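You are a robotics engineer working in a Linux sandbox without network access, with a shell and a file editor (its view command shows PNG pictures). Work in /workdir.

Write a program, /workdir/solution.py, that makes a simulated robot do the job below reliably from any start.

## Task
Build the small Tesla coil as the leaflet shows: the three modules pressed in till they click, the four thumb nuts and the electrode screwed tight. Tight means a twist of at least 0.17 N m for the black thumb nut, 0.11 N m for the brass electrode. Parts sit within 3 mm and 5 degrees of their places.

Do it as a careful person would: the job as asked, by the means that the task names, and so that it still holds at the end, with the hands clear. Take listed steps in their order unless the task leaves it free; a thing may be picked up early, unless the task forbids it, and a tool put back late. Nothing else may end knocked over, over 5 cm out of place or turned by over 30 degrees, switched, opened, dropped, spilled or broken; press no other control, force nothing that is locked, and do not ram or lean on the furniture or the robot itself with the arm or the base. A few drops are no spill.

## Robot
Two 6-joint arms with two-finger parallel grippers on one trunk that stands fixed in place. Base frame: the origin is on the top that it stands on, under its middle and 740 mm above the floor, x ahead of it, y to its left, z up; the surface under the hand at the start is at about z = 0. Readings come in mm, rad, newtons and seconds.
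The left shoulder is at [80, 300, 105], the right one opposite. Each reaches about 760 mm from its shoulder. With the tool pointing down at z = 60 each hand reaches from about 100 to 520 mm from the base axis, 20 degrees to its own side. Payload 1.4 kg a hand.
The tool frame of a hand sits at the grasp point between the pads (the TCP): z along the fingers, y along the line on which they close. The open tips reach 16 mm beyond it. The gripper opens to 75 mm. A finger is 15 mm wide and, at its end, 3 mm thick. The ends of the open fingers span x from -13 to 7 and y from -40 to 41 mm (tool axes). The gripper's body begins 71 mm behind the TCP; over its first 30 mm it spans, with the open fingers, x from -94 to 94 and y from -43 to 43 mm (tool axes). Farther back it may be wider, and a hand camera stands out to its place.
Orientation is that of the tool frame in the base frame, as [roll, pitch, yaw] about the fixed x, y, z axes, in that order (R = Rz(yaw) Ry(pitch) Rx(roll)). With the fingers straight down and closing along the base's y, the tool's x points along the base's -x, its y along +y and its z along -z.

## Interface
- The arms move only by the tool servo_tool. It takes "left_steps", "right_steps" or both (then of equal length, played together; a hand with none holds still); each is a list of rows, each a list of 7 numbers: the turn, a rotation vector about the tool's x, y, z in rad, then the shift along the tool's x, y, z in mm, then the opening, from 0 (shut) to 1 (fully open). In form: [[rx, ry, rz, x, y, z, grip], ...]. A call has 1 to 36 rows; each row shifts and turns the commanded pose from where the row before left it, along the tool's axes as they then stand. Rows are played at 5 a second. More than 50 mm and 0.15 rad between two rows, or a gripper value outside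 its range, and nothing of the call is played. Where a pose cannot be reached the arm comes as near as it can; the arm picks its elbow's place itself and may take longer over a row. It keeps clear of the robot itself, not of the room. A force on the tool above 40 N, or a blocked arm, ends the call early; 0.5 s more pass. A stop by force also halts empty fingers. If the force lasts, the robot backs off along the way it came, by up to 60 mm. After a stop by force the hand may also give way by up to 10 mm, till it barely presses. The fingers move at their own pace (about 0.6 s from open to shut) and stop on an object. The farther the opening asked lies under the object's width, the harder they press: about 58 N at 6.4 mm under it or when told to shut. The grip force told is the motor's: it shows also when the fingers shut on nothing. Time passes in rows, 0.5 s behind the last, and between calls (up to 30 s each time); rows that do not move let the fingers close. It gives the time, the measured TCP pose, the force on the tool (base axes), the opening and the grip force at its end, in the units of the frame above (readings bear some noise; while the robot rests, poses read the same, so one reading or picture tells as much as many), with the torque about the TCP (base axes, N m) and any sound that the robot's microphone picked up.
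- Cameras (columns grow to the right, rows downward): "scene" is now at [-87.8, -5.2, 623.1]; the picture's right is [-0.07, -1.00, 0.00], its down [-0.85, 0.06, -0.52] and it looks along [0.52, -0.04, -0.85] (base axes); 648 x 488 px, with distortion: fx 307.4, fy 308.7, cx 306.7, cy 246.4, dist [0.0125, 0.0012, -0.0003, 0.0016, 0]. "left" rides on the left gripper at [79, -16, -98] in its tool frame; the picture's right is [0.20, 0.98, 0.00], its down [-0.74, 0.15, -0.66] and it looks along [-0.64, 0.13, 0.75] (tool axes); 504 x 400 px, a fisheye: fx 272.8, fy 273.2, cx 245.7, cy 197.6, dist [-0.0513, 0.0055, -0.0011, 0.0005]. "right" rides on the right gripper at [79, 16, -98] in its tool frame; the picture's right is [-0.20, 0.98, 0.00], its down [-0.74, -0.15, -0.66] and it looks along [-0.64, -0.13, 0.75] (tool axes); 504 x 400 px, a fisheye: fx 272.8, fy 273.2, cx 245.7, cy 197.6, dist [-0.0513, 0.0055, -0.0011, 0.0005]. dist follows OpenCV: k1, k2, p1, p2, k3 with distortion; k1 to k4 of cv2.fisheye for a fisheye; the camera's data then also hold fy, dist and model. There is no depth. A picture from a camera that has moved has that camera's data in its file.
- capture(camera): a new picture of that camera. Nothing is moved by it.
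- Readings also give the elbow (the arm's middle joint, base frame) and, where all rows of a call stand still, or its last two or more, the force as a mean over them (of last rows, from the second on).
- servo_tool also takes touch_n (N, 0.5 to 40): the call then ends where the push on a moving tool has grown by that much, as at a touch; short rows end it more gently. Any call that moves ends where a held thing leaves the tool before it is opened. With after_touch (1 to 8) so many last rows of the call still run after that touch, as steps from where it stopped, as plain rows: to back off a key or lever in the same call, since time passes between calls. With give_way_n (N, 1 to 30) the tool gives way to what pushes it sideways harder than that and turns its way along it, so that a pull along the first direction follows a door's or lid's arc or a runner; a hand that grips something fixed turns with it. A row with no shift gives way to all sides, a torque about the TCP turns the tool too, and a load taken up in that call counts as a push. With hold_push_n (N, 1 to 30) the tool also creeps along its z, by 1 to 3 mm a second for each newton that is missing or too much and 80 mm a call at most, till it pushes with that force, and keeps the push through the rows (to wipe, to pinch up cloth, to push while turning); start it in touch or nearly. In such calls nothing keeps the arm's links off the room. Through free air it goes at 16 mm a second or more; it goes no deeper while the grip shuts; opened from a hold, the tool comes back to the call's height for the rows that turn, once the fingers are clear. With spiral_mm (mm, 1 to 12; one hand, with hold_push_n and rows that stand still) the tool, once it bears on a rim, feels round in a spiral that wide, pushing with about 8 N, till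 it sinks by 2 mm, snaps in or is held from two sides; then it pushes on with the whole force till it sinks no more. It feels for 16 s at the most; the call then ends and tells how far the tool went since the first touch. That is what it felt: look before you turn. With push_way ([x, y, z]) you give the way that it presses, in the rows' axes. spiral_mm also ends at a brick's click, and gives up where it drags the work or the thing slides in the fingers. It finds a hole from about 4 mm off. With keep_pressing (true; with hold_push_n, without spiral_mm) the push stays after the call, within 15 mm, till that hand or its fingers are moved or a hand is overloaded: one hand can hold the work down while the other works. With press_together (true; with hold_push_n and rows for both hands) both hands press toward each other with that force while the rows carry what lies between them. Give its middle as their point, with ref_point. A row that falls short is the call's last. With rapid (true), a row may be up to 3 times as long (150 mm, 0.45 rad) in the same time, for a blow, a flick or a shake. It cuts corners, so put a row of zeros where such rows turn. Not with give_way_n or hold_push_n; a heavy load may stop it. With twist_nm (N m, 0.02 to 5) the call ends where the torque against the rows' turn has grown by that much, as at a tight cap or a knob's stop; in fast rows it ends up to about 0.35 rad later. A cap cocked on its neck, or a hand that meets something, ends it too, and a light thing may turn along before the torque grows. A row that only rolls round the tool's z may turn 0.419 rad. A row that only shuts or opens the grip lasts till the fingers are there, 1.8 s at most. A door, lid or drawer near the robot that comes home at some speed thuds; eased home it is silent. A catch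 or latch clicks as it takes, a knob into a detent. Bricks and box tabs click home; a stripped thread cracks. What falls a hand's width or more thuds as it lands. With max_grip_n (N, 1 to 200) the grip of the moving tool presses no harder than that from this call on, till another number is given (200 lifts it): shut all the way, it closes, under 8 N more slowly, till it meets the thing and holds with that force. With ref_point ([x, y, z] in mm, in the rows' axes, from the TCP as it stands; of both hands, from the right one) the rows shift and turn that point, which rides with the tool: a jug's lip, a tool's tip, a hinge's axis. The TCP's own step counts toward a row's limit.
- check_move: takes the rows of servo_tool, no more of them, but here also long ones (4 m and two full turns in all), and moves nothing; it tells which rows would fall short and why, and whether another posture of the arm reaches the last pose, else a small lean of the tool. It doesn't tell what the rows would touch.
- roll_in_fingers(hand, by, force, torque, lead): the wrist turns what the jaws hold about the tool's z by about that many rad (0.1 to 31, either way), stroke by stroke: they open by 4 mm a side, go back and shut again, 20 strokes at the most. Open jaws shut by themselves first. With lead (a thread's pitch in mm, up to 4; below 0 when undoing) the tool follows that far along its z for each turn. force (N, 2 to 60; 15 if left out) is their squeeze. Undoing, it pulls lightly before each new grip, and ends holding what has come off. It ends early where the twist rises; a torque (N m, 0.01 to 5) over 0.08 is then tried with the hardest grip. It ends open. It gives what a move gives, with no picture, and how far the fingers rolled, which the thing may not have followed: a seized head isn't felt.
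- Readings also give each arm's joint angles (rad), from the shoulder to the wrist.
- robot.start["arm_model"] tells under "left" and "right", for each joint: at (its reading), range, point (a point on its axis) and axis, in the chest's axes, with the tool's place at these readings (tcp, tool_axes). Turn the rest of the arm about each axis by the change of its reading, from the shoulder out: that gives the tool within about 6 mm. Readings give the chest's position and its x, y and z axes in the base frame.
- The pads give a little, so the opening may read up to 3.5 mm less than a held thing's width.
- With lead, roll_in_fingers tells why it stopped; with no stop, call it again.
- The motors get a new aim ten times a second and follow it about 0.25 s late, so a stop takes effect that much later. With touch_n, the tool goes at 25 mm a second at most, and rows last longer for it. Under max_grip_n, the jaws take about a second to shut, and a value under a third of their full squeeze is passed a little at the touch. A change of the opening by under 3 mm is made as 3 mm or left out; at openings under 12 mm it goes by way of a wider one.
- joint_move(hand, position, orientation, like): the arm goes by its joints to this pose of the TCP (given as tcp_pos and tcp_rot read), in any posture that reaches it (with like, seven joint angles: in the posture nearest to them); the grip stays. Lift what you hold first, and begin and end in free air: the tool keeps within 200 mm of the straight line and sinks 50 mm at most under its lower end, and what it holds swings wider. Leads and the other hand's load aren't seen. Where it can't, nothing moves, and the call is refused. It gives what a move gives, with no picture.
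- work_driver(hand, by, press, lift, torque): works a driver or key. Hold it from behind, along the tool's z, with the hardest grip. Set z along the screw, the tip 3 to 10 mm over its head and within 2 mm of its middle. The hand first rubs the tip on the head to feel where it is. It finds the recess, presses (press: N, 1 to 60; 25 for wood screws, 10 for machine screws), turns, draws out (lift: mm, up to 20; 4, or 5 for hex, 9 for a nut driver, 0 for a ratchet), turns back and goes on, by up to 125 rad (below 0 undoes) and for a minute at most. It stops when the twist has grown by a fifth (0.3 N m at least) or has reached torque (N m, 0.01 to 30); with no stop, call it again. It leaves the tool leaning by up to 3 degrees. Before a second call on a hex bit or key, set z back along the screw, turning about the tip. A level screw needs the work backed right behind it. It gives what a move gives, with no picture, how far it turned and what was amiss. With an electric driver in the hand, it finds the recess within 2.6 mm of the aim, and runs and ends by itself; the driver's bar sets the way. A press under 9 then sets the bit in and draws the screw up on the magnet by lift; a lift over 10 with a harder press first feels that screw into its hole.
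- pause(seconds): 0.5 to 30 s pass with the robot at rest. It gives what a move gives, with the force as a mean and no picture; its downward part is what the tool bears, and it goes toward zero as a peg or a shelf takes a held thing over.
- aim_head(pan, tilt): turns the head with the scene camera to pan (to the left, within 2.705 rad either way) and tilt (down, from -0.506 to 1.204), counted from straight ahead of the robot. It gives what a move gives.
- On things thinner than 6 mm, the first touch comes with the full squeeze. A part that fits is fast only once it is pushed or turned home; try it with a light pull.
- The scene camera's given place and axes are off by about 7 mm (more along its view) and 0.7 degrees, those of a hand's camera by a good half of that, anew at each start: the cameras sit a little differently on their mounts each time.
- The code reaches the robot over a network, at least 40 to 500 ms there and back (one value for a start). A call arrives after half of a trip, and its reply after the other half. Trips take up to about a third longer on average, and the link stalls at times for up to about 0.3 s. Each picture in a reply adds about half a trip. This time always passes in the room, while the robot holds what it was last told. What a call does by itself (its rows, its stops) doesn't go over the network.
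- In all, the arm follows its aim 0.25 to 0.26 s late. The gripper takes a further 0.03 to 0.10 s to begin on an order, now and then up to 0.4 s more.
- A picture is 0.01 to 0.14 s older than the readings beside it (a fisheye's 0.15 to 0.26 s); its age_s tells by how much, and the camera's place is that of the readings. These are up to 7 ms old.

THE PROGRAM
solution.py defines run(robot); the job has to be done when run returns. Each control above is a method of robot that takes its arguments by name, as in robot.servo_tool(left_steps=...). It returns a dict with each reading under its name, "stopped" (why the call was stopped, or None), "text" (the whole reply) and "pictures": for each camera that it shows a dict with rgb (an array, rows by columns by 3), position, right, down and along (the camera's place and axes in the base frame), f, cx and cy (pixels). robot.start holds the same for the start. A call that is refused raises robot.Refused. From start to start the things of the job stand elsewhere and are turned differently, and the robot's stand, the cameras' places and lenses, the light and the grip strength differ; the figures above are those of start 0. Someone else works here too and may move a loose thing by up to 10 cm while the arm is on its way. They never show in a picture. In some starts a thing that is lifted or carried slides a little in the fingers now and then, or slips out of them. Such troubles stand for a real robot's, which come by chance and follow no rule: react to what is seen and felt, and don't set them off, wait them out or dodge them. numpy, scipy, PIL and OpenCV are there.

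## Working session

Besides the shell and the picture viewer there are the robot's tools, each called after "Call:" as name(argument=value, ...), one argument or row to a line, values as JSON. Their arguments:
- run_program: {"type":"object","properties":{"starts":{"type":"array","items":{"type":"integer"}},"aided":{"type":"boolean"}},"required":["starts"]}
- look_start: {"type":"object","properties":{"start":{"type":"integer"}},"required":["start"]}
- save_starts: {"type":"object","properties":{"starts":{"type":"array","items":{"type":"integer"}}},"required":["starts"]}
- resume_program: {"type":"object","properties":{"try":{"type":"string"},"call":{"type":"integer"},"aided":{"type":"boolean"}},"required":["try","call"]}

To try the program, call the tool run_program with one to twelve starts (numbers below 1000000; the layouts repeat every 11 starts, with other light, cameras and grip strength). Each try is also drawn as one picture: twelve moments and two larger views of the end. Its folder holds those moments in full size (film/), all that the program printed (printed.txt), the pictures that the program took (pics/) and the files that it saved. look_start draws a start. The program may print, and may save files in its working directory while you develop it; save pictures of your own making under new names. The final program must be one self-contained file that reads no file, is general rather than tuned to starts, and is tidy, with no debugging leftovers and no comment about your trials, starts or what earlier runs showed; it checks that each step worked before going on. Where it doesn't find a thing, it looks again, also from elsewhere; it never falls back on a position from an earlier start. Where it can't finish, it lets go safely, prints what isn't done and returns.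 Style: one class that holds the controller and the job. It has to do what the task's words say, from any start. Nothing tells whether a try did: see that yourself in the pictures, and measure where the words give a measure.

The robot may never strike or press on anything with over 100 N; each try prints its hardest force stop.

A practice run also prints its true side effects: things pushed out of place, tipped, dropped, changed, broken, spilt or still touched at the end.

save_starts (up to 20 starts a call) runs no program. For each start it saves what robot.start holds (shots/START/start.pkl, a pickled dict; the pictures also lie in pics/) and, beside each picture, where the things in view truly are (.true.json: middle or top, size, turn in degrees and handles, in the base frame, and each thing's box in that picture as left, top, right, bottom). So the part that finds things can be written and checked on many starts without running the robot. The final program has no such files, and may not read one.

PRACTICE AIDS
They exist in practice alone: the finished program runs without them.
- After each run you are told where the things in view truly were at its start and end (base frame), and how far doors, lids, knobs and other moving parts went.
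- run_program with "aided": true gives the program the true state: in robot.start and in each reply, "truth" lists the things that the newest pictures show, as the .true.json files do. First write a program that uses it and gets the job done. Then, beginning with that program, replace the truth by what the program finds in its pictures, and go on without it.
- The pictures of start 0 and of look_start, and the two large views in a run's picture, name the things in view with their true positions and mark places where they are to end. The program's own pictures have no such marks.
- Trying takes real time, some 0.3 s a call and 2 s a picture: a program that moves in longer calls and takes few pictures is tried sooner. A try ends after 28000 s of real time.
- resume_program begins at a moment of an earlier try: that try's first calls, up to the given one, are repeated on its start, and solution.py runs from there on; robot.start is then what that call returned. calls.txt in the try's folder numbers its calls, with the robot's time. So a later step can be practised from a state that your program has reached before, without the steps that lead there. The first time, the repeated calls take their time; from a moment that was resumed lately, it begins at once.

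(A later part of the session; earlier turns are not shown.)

```bash
cd /workdir; wc -l dev/src/*.py; cat dev/src/a_vis.py
```

```text
  538 dev/src/a_vis.py
  235 dev/src/b_parts.py
  301 dev/src/c_filter.py
  147 dev/src/d_motion.py
  342 dev/src/e_job.py
  182 dev/src/f_screw.py
 1745 total
"""Builds the small Tesla coil of the leaflet with two soft arms.

Every thing is a model of blocks and tubes whose edges are fitted to the pictures. One Kalman filter holds the
poses of the things, of the cameras and the errors of the arms' readings. Lengths are in mm, angles in rad.
"""
from collections import namedtuple
from contextlib import suppress
from functools import cache, lru_cache
from itertools import groupby, product
from types import SimpleNamespace

import cv2
import numpy as np
from scipy.sparse.csgraph import dijkstra
from scipy.spatial.transform import Rotation

# ---------------------------------------------------------------- frames


def frame(position=(0, 0, 0), turn=(0, 0, 0)):
    """A 4 x 4 pose from a position and a rotation vector."""
    pose = np.eye(4)
    pose[:3, :3] = cv2.Rodrigues(np.array(turn, float))[0]
    pose[:3, 3] = position
    return pose


def flat(x, y, z=0.0, yaw=0.0):
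    return frame((x, y, z), (0, 0, yaw))


def inverse(pose):
    out = np.eye(4)
    out[:3, :3] = pose[:3, :3].T
    out[:3, 3] = -out[:3, :3] @ pose[:3, 3]
    return out


def carry(pose, points):
    return np.asarray(points, float) @ pose[:3, :3].T + pose[:3, 3]


def carry_many(poses, points):
    return points @ np.swapaxes(poses[..., :3, :3], -1, -2) + poses[..., None, :3, 3]


def turn_of(pose):
    return Rotation.from_matrix(pose[:3, :3]).as_rotvec()


def yaw_of(pose):
    return np.arctan2(pose[1, 0] - pose[0, 1], pose[0, 0] + pose[1, 1])


def nudge(pose, step, about=None):
    """The pose shifted by step[:3] and turned by step[3:] about a point (its origin), in outer axes."""
    about = pose[:3, 3] if about is None else about
    return frame(about + step[:3], step[3:]) @ frame(-about) @ pose


def gap(pose, origin):
    """The step by which nudge takes origin to pose."""
    return np.r_[pose[:3, 3] - origin[:3, 3], turn_of(pose @ inverse(origin))]


def span(step):
    """The size of a step, with a turn counted by how far it moves a point 150 mm away."""
    return np.linalg.norm(step * (1, 1, 1, 150, 150, 150))


def raised(pose, height):
    return flat(0, 0, height) @ pose


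def thinned(legs):
    """The poses of some legs of a way in one list, without those that lie close to the last."""
    poses = []
    for leg in legs:
        for pose in leg[:-1]:
            if not poses or span(gap(pose, poses[-1]) * (1, 1, 1, 2, 2, 2)) > 20:
                poses.append(pose)
        poses.append(leg[-1])
    return poses


def cross_matrix(v):
    return np.array([(0, -v[2], v[1]), (v[2], 0, -v[0]), (-v[1], v[0], 0)])


def wrap(angle):
    return (angle + np.pi) % (2 * np.pi) - np.pi


def unit(vectors):
    return vectors / (np.linalg.norm(vectors, axis=-1, keepdims=True) + 1e-12)


# ---------------------------------------------------------------- solids

Block = namedtuple("Block", "corners colour")
Tube = namedtuple("Tube", "x y z0 z1 radius bore colour")
Ring = namedtuple("Ring", Tube._fields)  # the torus that fills such a tube
BLOCK_FACES = np.array([(0, 3, 2, 1), (4, 5, 6, 7), (0, 1, 5, 4), (1, 2, 6, 5), (2, 3, 7, 6), (3, 0, 4, 7)])
BLOCK_EDGES = np.array([(k + s, (k + 1) % 4 + s) for s in (0, 4) for k in range(4)] + [(k, k + 4) for k in range(4)])
TABLE, WALL = np.array((100.0, 132.0, 113.0)), np.array((225.0, 222.0, 220.0))
WORK_AREA = np.array([(-40, -700), (680, 700)])
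UNSEEN = (np.nan,) * 3  # the colour of a solid that hides things but gives no edges


def wedge(z0, low, z1, high, colour):
    """A block between two level rectangles, each (x0, x1, y0, y1)."""
    corners = [(r[i], r[j], z) for z, r in ((z0, low), (z1, high)) for i, j in ((0, 2), (1, 2), (1, 3), (0, 3))]
    return Block(np.array(corners, float), colour)


def box(x, y, z0, z1, length, width, colour):
    rect = (x - length / 2, x + length / 2, y - width / 2, y + width / 2)
    return wedge(z0, rect, z1, rect, colour)


def placed(solid, pose):
    """A solid of an upright body, in the frame in which that body has this pose."""
    if isinstance(solid, Block):
        return solid._replace(corners=carry(pose, solid.corners))
    x, y, z = carry(pose, (solid.x, solid.y, 0))
    return solid._replace(x=x, y=y, z0=solid.z0 + z, z1=solid.z1 + z)


def shape(*solids, pitch=0.0):
    """Packs blocks and tubes for ray casting; pitch is that of a pattern which repeats along x."""
    blocks = [s for s in solids if isinstance(s, Block)]
    tubes, rings = ([s for s in solids if isinstance(s, sort)] for sort in (Tube, Ring))
    corners = np.array([b.corners for b in blocks]).reshape(-1, 8, 3)
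    quads = corners[:, BLOCK_FACES]
    normals = unit(np.cross(quads[:, :, 2] - quads[:, :, 0], quads[:, :, 3] - quads[:, :, 1]))
    sizes = np.array([t[:6] for t in tubes + rings], float).reshape(-1, 6)
    ends = [corners.reshape(-1, 3)] + [[(x - r, y - r, z0), (x + r, y + r, z1)] for x, y, z0, z1, r, _ in sizes]
    low, high = np.vstack(ends).min(0), np.vstack(ends).max(0)
    return SimpleNamespace(corners=corners, normals=normals, offsets=(normals * quads.mean(2)).sum(-1), rounds=sizes,
                           tubes=sizes[:len(tubes)], rings=sizes[len(tubes):],
                           colours=np.array([s.colour for s in blocks + tubes + rings], float), low=low, high=high,
                           middle=(low + high) / 2, reach=np.linalg.norm(high - low) / 2 + 1, cloud=None, pitch=pitch,
                           solids=solids)


def distance_to(body, points):
    """About how far points in the body's frame lie outside it (below 0: inside)."""
    parts = []
    if len(body.corners):
        parts.append((points @ body.normals.reshape(-1, 3).T - body.offsets.ravel()).reshape(len(points), -1, 6).max(2))
    if len(body.rounds):
        x, y, z0, z1, radius, bore = body.rounds.T
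        out = np.hypot(points[:, :1] - x, points[:, 1:2] - y)
        height = np.maximum(z0 - points[:, 2:], points[:, 2:] - z1)
        parts.append(np.maximum(np.maximum(out - radius, np.where(bore > 0, bore - out, -np.inf)), height))
    return np.hstack(parts).min(1)


def distance_between(first, first_pose, second, second_pose, enough=30.0):
    """About how far apart two bodies are; anything over enough is told as enough."""
    least = enough
    relative = inverse(first_pose) @ second_pose
    if np.linalg.norm(carry(relative, second.middle) - first.middle) > first.reach + second.reach + enough:
        return least
    for solid, other, pose in ((first, second, relative), (second, first, inverse(relative))):
        if other.cloud is None:
            other.cloud = outline(other, np.array((500.0, 0, 0)), max(3.0, other.reach / 16))[0]
        points = carry(pose, other.cloud)
        points = points[((points > solid.low - least) & (points < solid.high + least)).all(1)]
        if len(points):
            least = min(least, distance_to(solid, points).min())
    return least


def cast_shape(body, eye, rays):
    """For rays from the eye (in the body's frame): distance to the body, the solid that is met and its normal."""
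    count = np.arange(len(rays))
    distances, normals = [], []
    if len(body.corners):
        slope = np.einsum("nk,bfk->nbf", rays, body.normals) + 1e-12
        times = (body.offsets - body.normals @ eye) / slope
        entries = np.where(slope < 0, times, -np.inf)
        entry, leave = entries.max(2), np.where(slope > 0, times, np.inf).min(2)
        distances.append(np.where((entry < leave) & (entry > 0), entry, np.inf))
        normals.append(body.normals[np.arange(len(body.corners)), entries.argmax(2)])
    if len(body.tubes):
        x, y, z0, z1, radius, bore = body.tubes.T
        ex, ey = eye[0] - x, eye[1] - y
        dx, dy, dz = rays[:, :1], rays[:, 1:2], rays[:, 2:] + 1e-12
        level = dx * dx + dy * dy + 1e-12
        nearest = -(ex * dx + ey * dy) / level
        miss = ex * ex + ey * ey - nearest * nearest * level
        outer = np.sqrt(np.maximum(radius * radius - miss, 0) / level)
        inner = np.sqrt(np.maximum(bore * bore - miss, 0) / level)
        cap_in = np.minimum((z0 - eye[2]) / dz, (z1 - eye[2]) / dz)
        cap_out = np.maximum((z0 - eye[2]) / dz, (z1 - eye[2]) / dz)
        entry, leave = np.maximum(nearest - outer, cap_in), np.minimum(nearest + outer, cap_out)
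        in_bore = np.abs(entry - nearest) < inner
        entry = np.where(in_bore, nearest + inner, entry)
        distances.append(np.where((entry < leave) & (entry > 0), entry, np.inf))
        on_cap = entry == cap_in
        wall = unit(np.stack([ex + entry * dx, ey + entry * dy, 0 * entry], -1)) * np.where(in_bore, -1, 1)[..., None]
        normals.append(np.where(on_cap[..., None], -np.sign(dz)[..., None] * np.array((0, 0, 1)), wall))
    for x, y, z0, z1, radius, bore in body.rings:
        start = eye - (x, y, (z0 + z1) / 2)
        far = np.full((len(rays), 1), max(np.linalg.norm(start) - radius, 0))
        for _ in range(30):
            points = start + far * rays
            out = points - (radius + bore) / 2 * unit(points * (1, 1, 0))
            left = np.linalg.norm(out, axis=1, keepdims=True) - (z1 - z0) / 2 + 0.1
            far = np.minimum(far + left, 1e4)
        distances.append(np.where(left < 0.05, far, np.inf))
        normals.append(unit(out)[:, None])
    distances, normals = np.hstack(distances), np.hstack(normals)
    first = distances.argmin(1)
    return distances[count, first], first, normals[count, first]


def cast(scene, eye, rays):
    """Distance, shaded colour and owner (-1: none) of what the rays meet in a list of (shape, pose)."""
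    distance, owner = np.full(len(rays), np.inf), np.full(len(rays), -1)
    ground = eye[:2] + rays[:, :2] * eye[2] / np.maximum(-rays[:, 2:], 1e-3)
    colour = np.where(((ground > WORK_AREA[0] - 60) & (ground < WORK_AREA[1] + 60)).all(1, keepdims=True), TABLE, WALL)
    for index, (body, pose) in enumerate(scene):
        toward = carry(pose, body.middle) - eye
        near = np.flatnonzero(toward @ toward - np.maximum(rays @ toward, 0) ** 2 < body.reach ** 2)
        if len(near):
            far, solid, normal = cast_shape(body, carry(inverse(pose), eye), rays[near] @ pose[:3, :3])
            hit = far < distance[near]
            light = 0.6 + 0.4 * np.maximum(normal[hit] @ pose[2, :3], 0)
            distance[near[hit]], owner[near[hit]] = far[hit], index
            colour[near[hit]] = body.colours[solid[hit]] * light[:, None]
    return distance, colour, owner


def outline(body, eye, spacing):
    """Points and tangents along a body's edges and silhouettes, in its own frame."""
    points, tangents = [], []
    lines = [pair for corners in body.corners for pair in corners[BLOCK_EDGES]]
    for x, y, z0, z1, radius, bore in body.tubes:
        for r in (radius, bore):
            angle = np.linspace(0, 2 * np.pi, int(6.28 * r / spacing) + 8, endpoint=False)
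            for z in (z0, z1) if r else ():
                points.append(np.c_[x + r * np.cos(angle), y + r * np.sin(angle), z + 0 * angle])
                tangents.append(np.c_[-np.sin(angle), np.cos(angle), 0 * angle])
        away = np.hypot(eye[0] - x, eye[1] - y)
        for side in (-1, 1) if away > radius else ():
            angle = np.arctan2(eye[1] - y, eye[0] - x) + side * np.arccos(radius / away)
            lines.append(np.array([(x + radius * np.cos(angle), y + radius * np.sin(angle), z) for z in (z0, z1)]))
    for (x, y, z0, z1, radius, bore), side in product(body.rings, (-1, 1)):
        angle = np.linspace(0, 2 * np.pi, int(6.28 * radius / spacing), endpoint=False)
        outward, thick = np.c_[np.cos(angle), np.sin(angle), 0 * angle], (z1 - z0) / 2
        core = (x, y, z0 + thick) + (radius - thick) * outward
        out, up = ((eye - core) * outward).sum(1), eye[2] - core[:, 2]
        graze = (np.arctan2(up, out) + side * np.arccos(thick / np.maximum(np.hypot(out, up), thick)))[:, None]
        points.append(core + thick * (np.cos(graze) * outward + np.sin(graze) * (0, 0, 1)))
        tangents.append(unit(np.gradient(points[-1], axis=0)))
    for start, end in lines:
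        count = int(np.linalg.norm(end - start) / spacing - 0.13)
        if count:
            points.append(start + (end - start) * ((np.arange(count) + 1) / (count + 1))[:, None])
            tangents.append(np.tile(unit(end - start), (count, 1)))
    return np.vstack(points), np.vstack(tangents)


# ---------------------------------------------------------------- pictures


def make_view(picture):
    """A picture with its lens and told pose; the colours are balanced on the table's green."""
    rgb = picture["rgb"].astype(np.float32)
    red, green, blue = cv2.split(cv2.blur(rgb, (5, 5)))
    table = (green > 1.2 * red) & (green > 1.08 * blue) & (green > 45)
    if table.sum() > 3000:
        rgb *= np.clip(TABLE / np.median(rgb[table], axis=0), 0.6, 2.4).astype(np.float32)
    pose = np.eye(4)
    pose[:3, :3] = Rotation.from_matrix(np.array([picture[k] for k in ("right", "down", "along")]).T).as_matrix()
    pose[:3, 3] = picture["position"]
    hues = np.dstack([tint(rgb), 1 - greenness(rgb)]).astype(np.float32)
    return SimpleNamespace(rgb=rgb, hues=hues, pose=pose, focal=np.array([picture["f"], picture["fy"]]), slopes={},
                           centre=np.array([picture["cx"], picture["cy"]]), dist=np.array(picture["dist"]),
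                           fisheye=picture["model"] == "fisheye")


def project(view, points):
    """Pixels of points given in the camera's frame."""
    x, y, z = np.moveaxis(points, -1, 0)
    k = view.dist
    if view.fisheye:
        radius = np.hypot(x, y) + 1e-12
        angle = np.minimum(np.arctan2(radius, z), 1.5)
        a = angle * angle
        scale = angle * (1 + a * (k[0] + a * (k[1] + a * (k[2] + a * k[3])))) / radius
        u, v = x * scale, y * scale
    else:
        x, y = x / np.maximum(z, 1), y / np.maximum(z, 1)
        a = x * x + y * y
        scale = 1 + a * (k[0] + a * (k[1] + a * k[4]))
        u = x * scale + 2 * k[2] * x * y + k[3] * (a + 2 * x * x)
        v = y * scale + k[2] * (a + 2 * y * y) + 2 * k[3] * x * y
    return np.stack([u, v], -1) * view.focal + view.centre


def sight_lines(view, pixels):
    """Unit rays through pixels, in the camera's frame."""
    plain = (np.array(pixels, float).reshape(-1, 1, 2) - view.centre) / view.focal
    undistort = cv2.fisheye.undistortPoints if view.fisheye else cv2.undistortPoints
    plain = undistort(plain, np.eye(3), view.dist).reshape(-1, 2)
    return unit(np.c_[plain, np.ones(len(plain))])


def in_picture(view, pixels, margin=3):
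    height, width = view.rgb.shape[:2]
    inside = ((pixels >= margin) & (pixels < (width - 1 - margin, height - 1 - margin))).all(-1)
    if view.fisheye:
        inside &= np.linalg.norm((pixels - view.centre) / view.focal, axis=-1) < 0.97
    return inside


def read_at(image, pixels):
    grid = pixels.reshape(-1, pixels.shape[-2], 2).astype(np.float32)
    image = np.atleast_3d(image)
    values = [cv2.remap(image[..., k:k + 4], grid, None, cv2.INTER_LINEAR) for k in range(0, image.shape[2], 4)]
    return np.dstack(values).reshape(*pixels.shape[:-1], -1)


def contrast(step, level):
    """A colour step against the local level, with a change of hue counting more than one of brightness."""
    relative = 150 * step / (level + 25)
    return 1.6 * (relative - 0.6 * relative.mean(-1, keepdims=True))


def slopes(view, blur):
    """Colour gradients along the picture's columns and rows, scaled so that a step reads about its height."""
    if blur not in view.slopes:
        smooth, level = (cv2.GaussianBlur(view.rgb, (0, 0), sigma) for sigma in (blur, blur + 2.5))
        gain = 2.5 * np.hypot(blur, 1.1) / 8
        view.slopes[blur] = [contrast(cv2.Sobel(smooth, -1, dx, 1 - dx, scale=gain), level) for dx in (1, 0)]
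    return view.slopes[blur]


def visible_edges(view, camera, scene, index, sparse=1.0):
    """The edge points of scene[index] that the camera should see, with the colour step across each."""
    body, pose = scene[index]
    eye = camera[:3, 3]
    pixel = np.linalg.norm(carry(pose, body.middle) - eye) / view.focal[0]
    points, tangents = outline(body, carry(inverse(pose), eye), sparse * np.clip(body.reach / 14, 1.5 * pixel, 4 * pixel))
    keep = in_picture(view, project(view, carry(inverse(camera) @ pose, points)))
    points, tangents = points[keep], tangents[keep]
    sight = carry(pose, points) - eye
    distance = np.linalg.norm(sight, axis=1)
    rays = unit(sight)
    across = np.cross(tangents @ pose[:3, :3].T, rays)
    keep = (cast(scene, eye, rays)[0] > distance - 0.4) & (np.linalg.norm(across, axis=1) > 0.25)
    points, distance, rays, across = points[keep], distance[keep], rays[keep], unit(across[keep])
    sides = [cast(scene, eye, unit(rays + across * reach / view.focal[0])) for reach in (0.9, -0.9, 3.0, -3.0)]
    step = contrast(sides[0][1] - sides[1][1], (sides[0][1] + sides[1][1]) / 2)
    keep = np.linalg.norm(step, axis=1) > 22
    for far, colour, owner in sides:
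        keep &= ((owner == index) | (far > distance - 6)) & np.isfinite(colour[:, 0])
    narrow = np.maximum(*[np.linalg.norm(sides[k][1] - sides[k + 2][1], axis=1) for k in (0, 1)]) > 22
    shading = np.linalg.norm(unit(sides[0][1]) - unit(sides[1][1]), axis=1) < 1e-6
    return SimpleNamespace(points=points[keep], across=across[keep] @ pose[:3, :3], step=step[keep],
                           trust=np.where(shading, 0.3, np.where(narrow, 0.4, 1.0))[keep])


def edge_pixels(view, edges, poses):
    """Pixels and picture normals of the edge points for one or many poses of the body in the camera's frame."""
    points = carry_many(poses, edges.points)
    pixels = project(view, points)
    across = edges.across @ np.swapaxes(poses[..., :3, :3], -1, -2)
    along = project(view, points + 0.01 * np.cross(across, unit(points))) - pixels
    return pixels, unit(along[..., ::-1] * (-1, 1))


def edge_match(view, edges, pixels, normals, blur):
    """From 0 to 1 for each edge point: how well the picture shows the expected colour step there."""
    by_x, by_y = (read_at(image, pixels) for image in slopes(view, blur))
    seen = ((by_x * normals[..., :1] + by_y * normals[..., 1:]) * unit(edges.step)).sum(-1)
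    whole = np.sqrt((by_x * by_x + by_y * by_y).sum(-1))
    size = np.linalg.norm(edges.step, axis=1)
    match = np.maximum(seen / (whole + 2), 0) ** 3 * np.tanh(whole / (0.3 * size + 8))
    return match * in_picture(view, pixels, 1)


def find_edges(view, edges, pose, reach):
    """Seeks each edge along its normal; gives the pixels found, the normals and a weight for each."""
    pixels, normals = edge_pixels(view, edges, pose)
    offsets = np.arange(-reach - 1, reach + 1.01, 0.5)
    probes = pixels[:, None] + offsets[:, None] * normals[:, None]
    by_x, by_y = (read_at(image, probes) for image in slopes(view, 0.6))
    normal, colour = normals[:, None], unit(edges.step)[:, None]
    seen = np.maximum(((by_x * normal[..., :1] + by_y * normal[..., 1:]) * colour).sum(-1), 0)
    whole = np.sqrt((by_x * by_x + by_y * by_y).sum(-1))
    left, middle, right = seen[:, :-2], seen[:, 1:-1], seen[:, 2:]
    size = np.linalg.norm(edges.step, axis=1)[:, None]
    quality = (middle / (whole[:, 1:-1] + 2)) ** 2 * np.tanh(middle / (0.3 * size + 8))
    quality *= (middle >= left) & (middle > right)
    best = (quality * np.exp(-0.5 * (offsets[1:-1] / (0.7 * reach)) ** 2)).argmax(1)
    row = np.arange(len(best))
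    left, middle, right = left[row, best], middle[row, best], right[row, best]
    offset = offsets[1:-1][best] + 0.25 * (right - left) / np.maximum(2 * middle - left - right, 1e-3)
    weight = quality[row, best] ** 2 * edges.trust
    return pixels + (offset * (weight > 0))[:, None] * normals, normals, weight


def visible_faces(view, camera, scene, index):
    """Points on scene[index] that the camera should see and can tell from the table, with their tints."""
    (body, pose), eye = scene[index], camera[:3, 3]
    rays = unit(carry(pose, np.random.default_rng(0).uniform(body.low, body.high, (160, 3))) - eye)
    far, colours, owner = cast(scene, eye, rays)
    keep = (owner == index) & (greenness(colours) < 0.5) & in_picture(view, project(view, rays @ camera[:3, :3]))
    return SimpleNamespace(points=carry(inverse(pose), eye + rays[keep] * far[keep, None]), tints=tint(colours[keep]))


def likeness(seen, tints, tolerance=0.35):
    """From 0 to 1: how far pixels, given as a tint and a weight, have these tints."""
    return seen[..., 3] * np.exp(-((seen[..., :3] - tints) ** 2).sum(-1) / (2 * tolerance ** 2))


def nudged_many(pose, steps):
    """The pose nudged by each of many steps."""
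    poses = np.tile(pose, (len(steps), 1, 1))
    poses[:, :3, :3] = Rotation.from_rotvec(steps[:, 3:]).as_matrix() @ pose[:3, :3]
    poses[:, :3, 3] += steps[:, :3]
    return poses


def fit_body(view, camera, scene, index, spread):
    """Fits scene[index] to the picture, given the covariance of its pose as seen from the camera.

    Gives the step to the best pose, how well its edges match there and how well its colours fill it (0 to 1), and
    the picture's evidence on the step as an information matrix and vector; or None if too little of it is in sight.
    """
    body, origin = scene[index]
    to_camera, scene = inverse(camera), list(scene)
    values, axes = np.linalg.eigh(spread)
    root = axes * np.sqrt(np.maximum(values, 0))
    random, best = np.random.default_rng(0), np.zeros(6)

    def edges_at(draw, sparse=1.0):
        scene[index] = (body, nudge(origin, root @ draw))
        return visible_edges(view, camera, scene, index, sparse)

    def rate(draws, blur):
        poses, faces = to_camera @ nudged_many(origin, draws @ root.T), visible_faces(view, camera, scene, index)
        match = edge_match(view, edges, *edge_pixels(view, edges, poses), blur) @ edges.trust / edges.trust.sum()
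        if len(faces.points) < 8:
            return match, match
        return match, likeness(read_at(view.hues, project(view, carry_many(poses, faces.points))), faces.tints).mean(1)

    def pick(draws, blur):
        return draws[(sum(rate(draws, blur)) - 0.002 * (draws ** 2).sum(1)).argmax()]

    edges = edges_at(best, 1.6)
    if len(edges.points) < 8:
        return None
    probes = edge_pixels(view, edges, to_camera @ nudged_many(origin, np.vstack([best, 0.1 * root.T])))
    swing = 10 * np.sqrt((((probes[0][1:] - probes[0][0]) * probes[1][0]).sum(-1) ** 2).sum(0).mean())
    size = body.reach * view.focal[0] / np.linalg.norm(carry(origin, body.middle) - camera[:3, 3])
    scale, count = 1.4, 900 if swing > 4 else 300
    while swing * scale > 0.9:
        blur = float(np.clip(round(min(swing * scale / 3, size / 6)), 1, 4))
        best = pick(np.vstack([best, best + scale * random.normal(size=(count, 6))]), blur)
        scale, count, edges = scale / 2.5, 250, edges_at(best, 1.6)
        if len(edges.points) < 8:
            return None
    for reach, hop in ((2.5, False), (2.0, True), (1.5, False)) if body.pitch else ((2.5, False), (1.5, False)):
        if hop:  # a pattern that repeats also fits some pitches aside
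            shifts = np.outer(np.arange(-2, 3), np.r_[body.pitch * scene[index][1][:3, 0], 0, 0, 0])
            best = pick(best + shifts @ np.linalg.pinv(root).T, 0.6)
        edges = edges_at(best)
        if len(edges.points) < 8:
            return None
        found, normals, weight = find_edges(view, edges, to_camera @ scene[index][1], reach)
        for _ in range(3):
            step = root @ best
            steps = step + np.vstack([np.zeros(6), 1e-4 * np.eye(6)])
            misses = ((edge_pixels(view, edges, to_camera @ nudged_many(origin, steps))[0] - found) * normals).sum(-1)
            # The seventh unknown is the glow by which bright faces seem to spread over dark ones.
            slope = np.c_[((misses[1:] - misses[0]) / 1e-4).T, np.sign(edges.step.sum(1))]
            weighted = slope.T * weight / (1 + (misses[0] / (0.4 * reach)) ** 2) ** 2 / 0.8 ** 2
            matrix, vector = weighted @ slope, weighted @ (slope[:, :6] @ step - misses[0])
            glow = matrix[:6, 6] / (matrix[6, 6] + 1 / 0.2 ** 2)
            matrix, vector = matrix[:6, :6] - np.outer(glow, matrix[6, :6]), vector[:6] - glow * vector[6]
            best = np.linalg.solve(root.T @ matrix @ root + np.eye(6), root.T @ vector)
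    (match,), (fill,) = rate(best[None], 0.6)
    return SimpleNamespace(step=root @ best, match=match, fill=fill, count=edges.trust.sum(), strain=np.linalg.norm(best),
                           matrix=matrix, vector=vector)


def owners_of(view, camera, scene, coarse):
    """For each pixel, to within so many: the colour and the owner of what it should show."""
    height, width = view.rgb.shape[:2]
    pixels = np.stack(np.meshgrid(*[np.arange((coarse - 1) / 2, size, coarse) for size in (width, height)]), -1)
    _, colours, owner = cast(scene, camera[:3, 3], sight_lines(view, pixels) @ camera[:3, :3].T)
    return [image.reshape(*pixels.shape[:2], *image.shape[1:]).repeat(coarse, 0).repeat(coarse, 1)[:height, :width]
            for image in (colours, owner)]


def clutter_of(view, camera, scene, bearers=(), colour=TABLE):
    """For each pixel: its tint; how far it shows something that is neither table nor in the scene, or something of
    the given colour on one of the scene's bearers; and 1 where such a thing could be seen."""
    expected, owner = owners_of(view, camera, scene, 2)
    inside = in_picture(view, np.stack(np.meshgrid(*map(np.arange, owner.shape[::-1])), -1))
    free, borne = cv2.erode(np.uint8(owner < 0), np.ones((3, 3))) * inside, np.isin(owner, bearers) * inside
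    odd = likeness(view.hues, tint(np.array(colour))) - likeness(view.hues, tint(np.nan_to_num(expected))) > 0.15
    odd = cv2.morphologyEx(np.uint8(odd * borne), cv2.MORPH_OPEN, np.ones((3, 3)))
    return np.dstack([view.hues[..., :3], free * view.hues[..., 3] + odd, free + borne]).astype(np.float32)


def cover(view, camera, clutter, body, pose, sigmas):
    """Shifts a body to where it covers clutter of its own colours best; gives how well (0 to 1) and the pose."""
    eye, random = camera[:3, 3], np.random.default_rng(0)
    margin = 6 * np.linalg.norm(pose[:3, 3] - eye) / view.focal[0] + body.reach / 10
    points = random.uniform(body.low - margin, body.high + margin, (320, 3))
    rays = unit(carry(pose, points) - eye)
    _, colours, owner = cast([(body, pose)], eye, rays)
    blurred = unit(rays + 1.6 / view.focal[0] * np.vstack([camera[:3, :2].T, -camera[:3, :2].T])[:, None])
    inside, around = owner == 0, (cast([(body, pose)], eye, blurred.reshape(-1, 3))[2].reshape(4, -1) < 0).all(0) & (owner < 0)
    for scale, count in ((1, 90), (0.3, 40)):
        poses = nudged_many(pose, random.normal(size=(count, 6)) * sigmas * scale)
        seen = read_at(clutter, project(view, carry_many(inverse(camera) @ poses, points)))
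        covered = likeness(seen[:, inside], tint(colours[inside])).sum(1) / np.maximum(seen[:, inside, 4].sum(1), 0.7 * inside.sum() + 1)
        score = covered * (1 - seen[:, around, 3].mean(1)) ** 1.5
        pose = poses[score.argmax()]
    return score.max(), pose


def greenness(colours):
    """From 0 to 1: how much colours look like the table's, in light or shade."""
    return np.exp(-((tint(colours) - tint(TABLE))[..., :2] ** 2).sum(-1) ** 2 / 0.17 ** 4)


def tint(colours):
    """Colours as two hue ratios and a lightly weighted brightness."""
    red, green, blue = np.moveaxis(np.log(np.maximum(colours, 0) + 14.0), -1, 0)
    return np.stack([np.tanh(red - green), np.tanh(blue - green), 0.1 * (red + green + blue)], -1)
```

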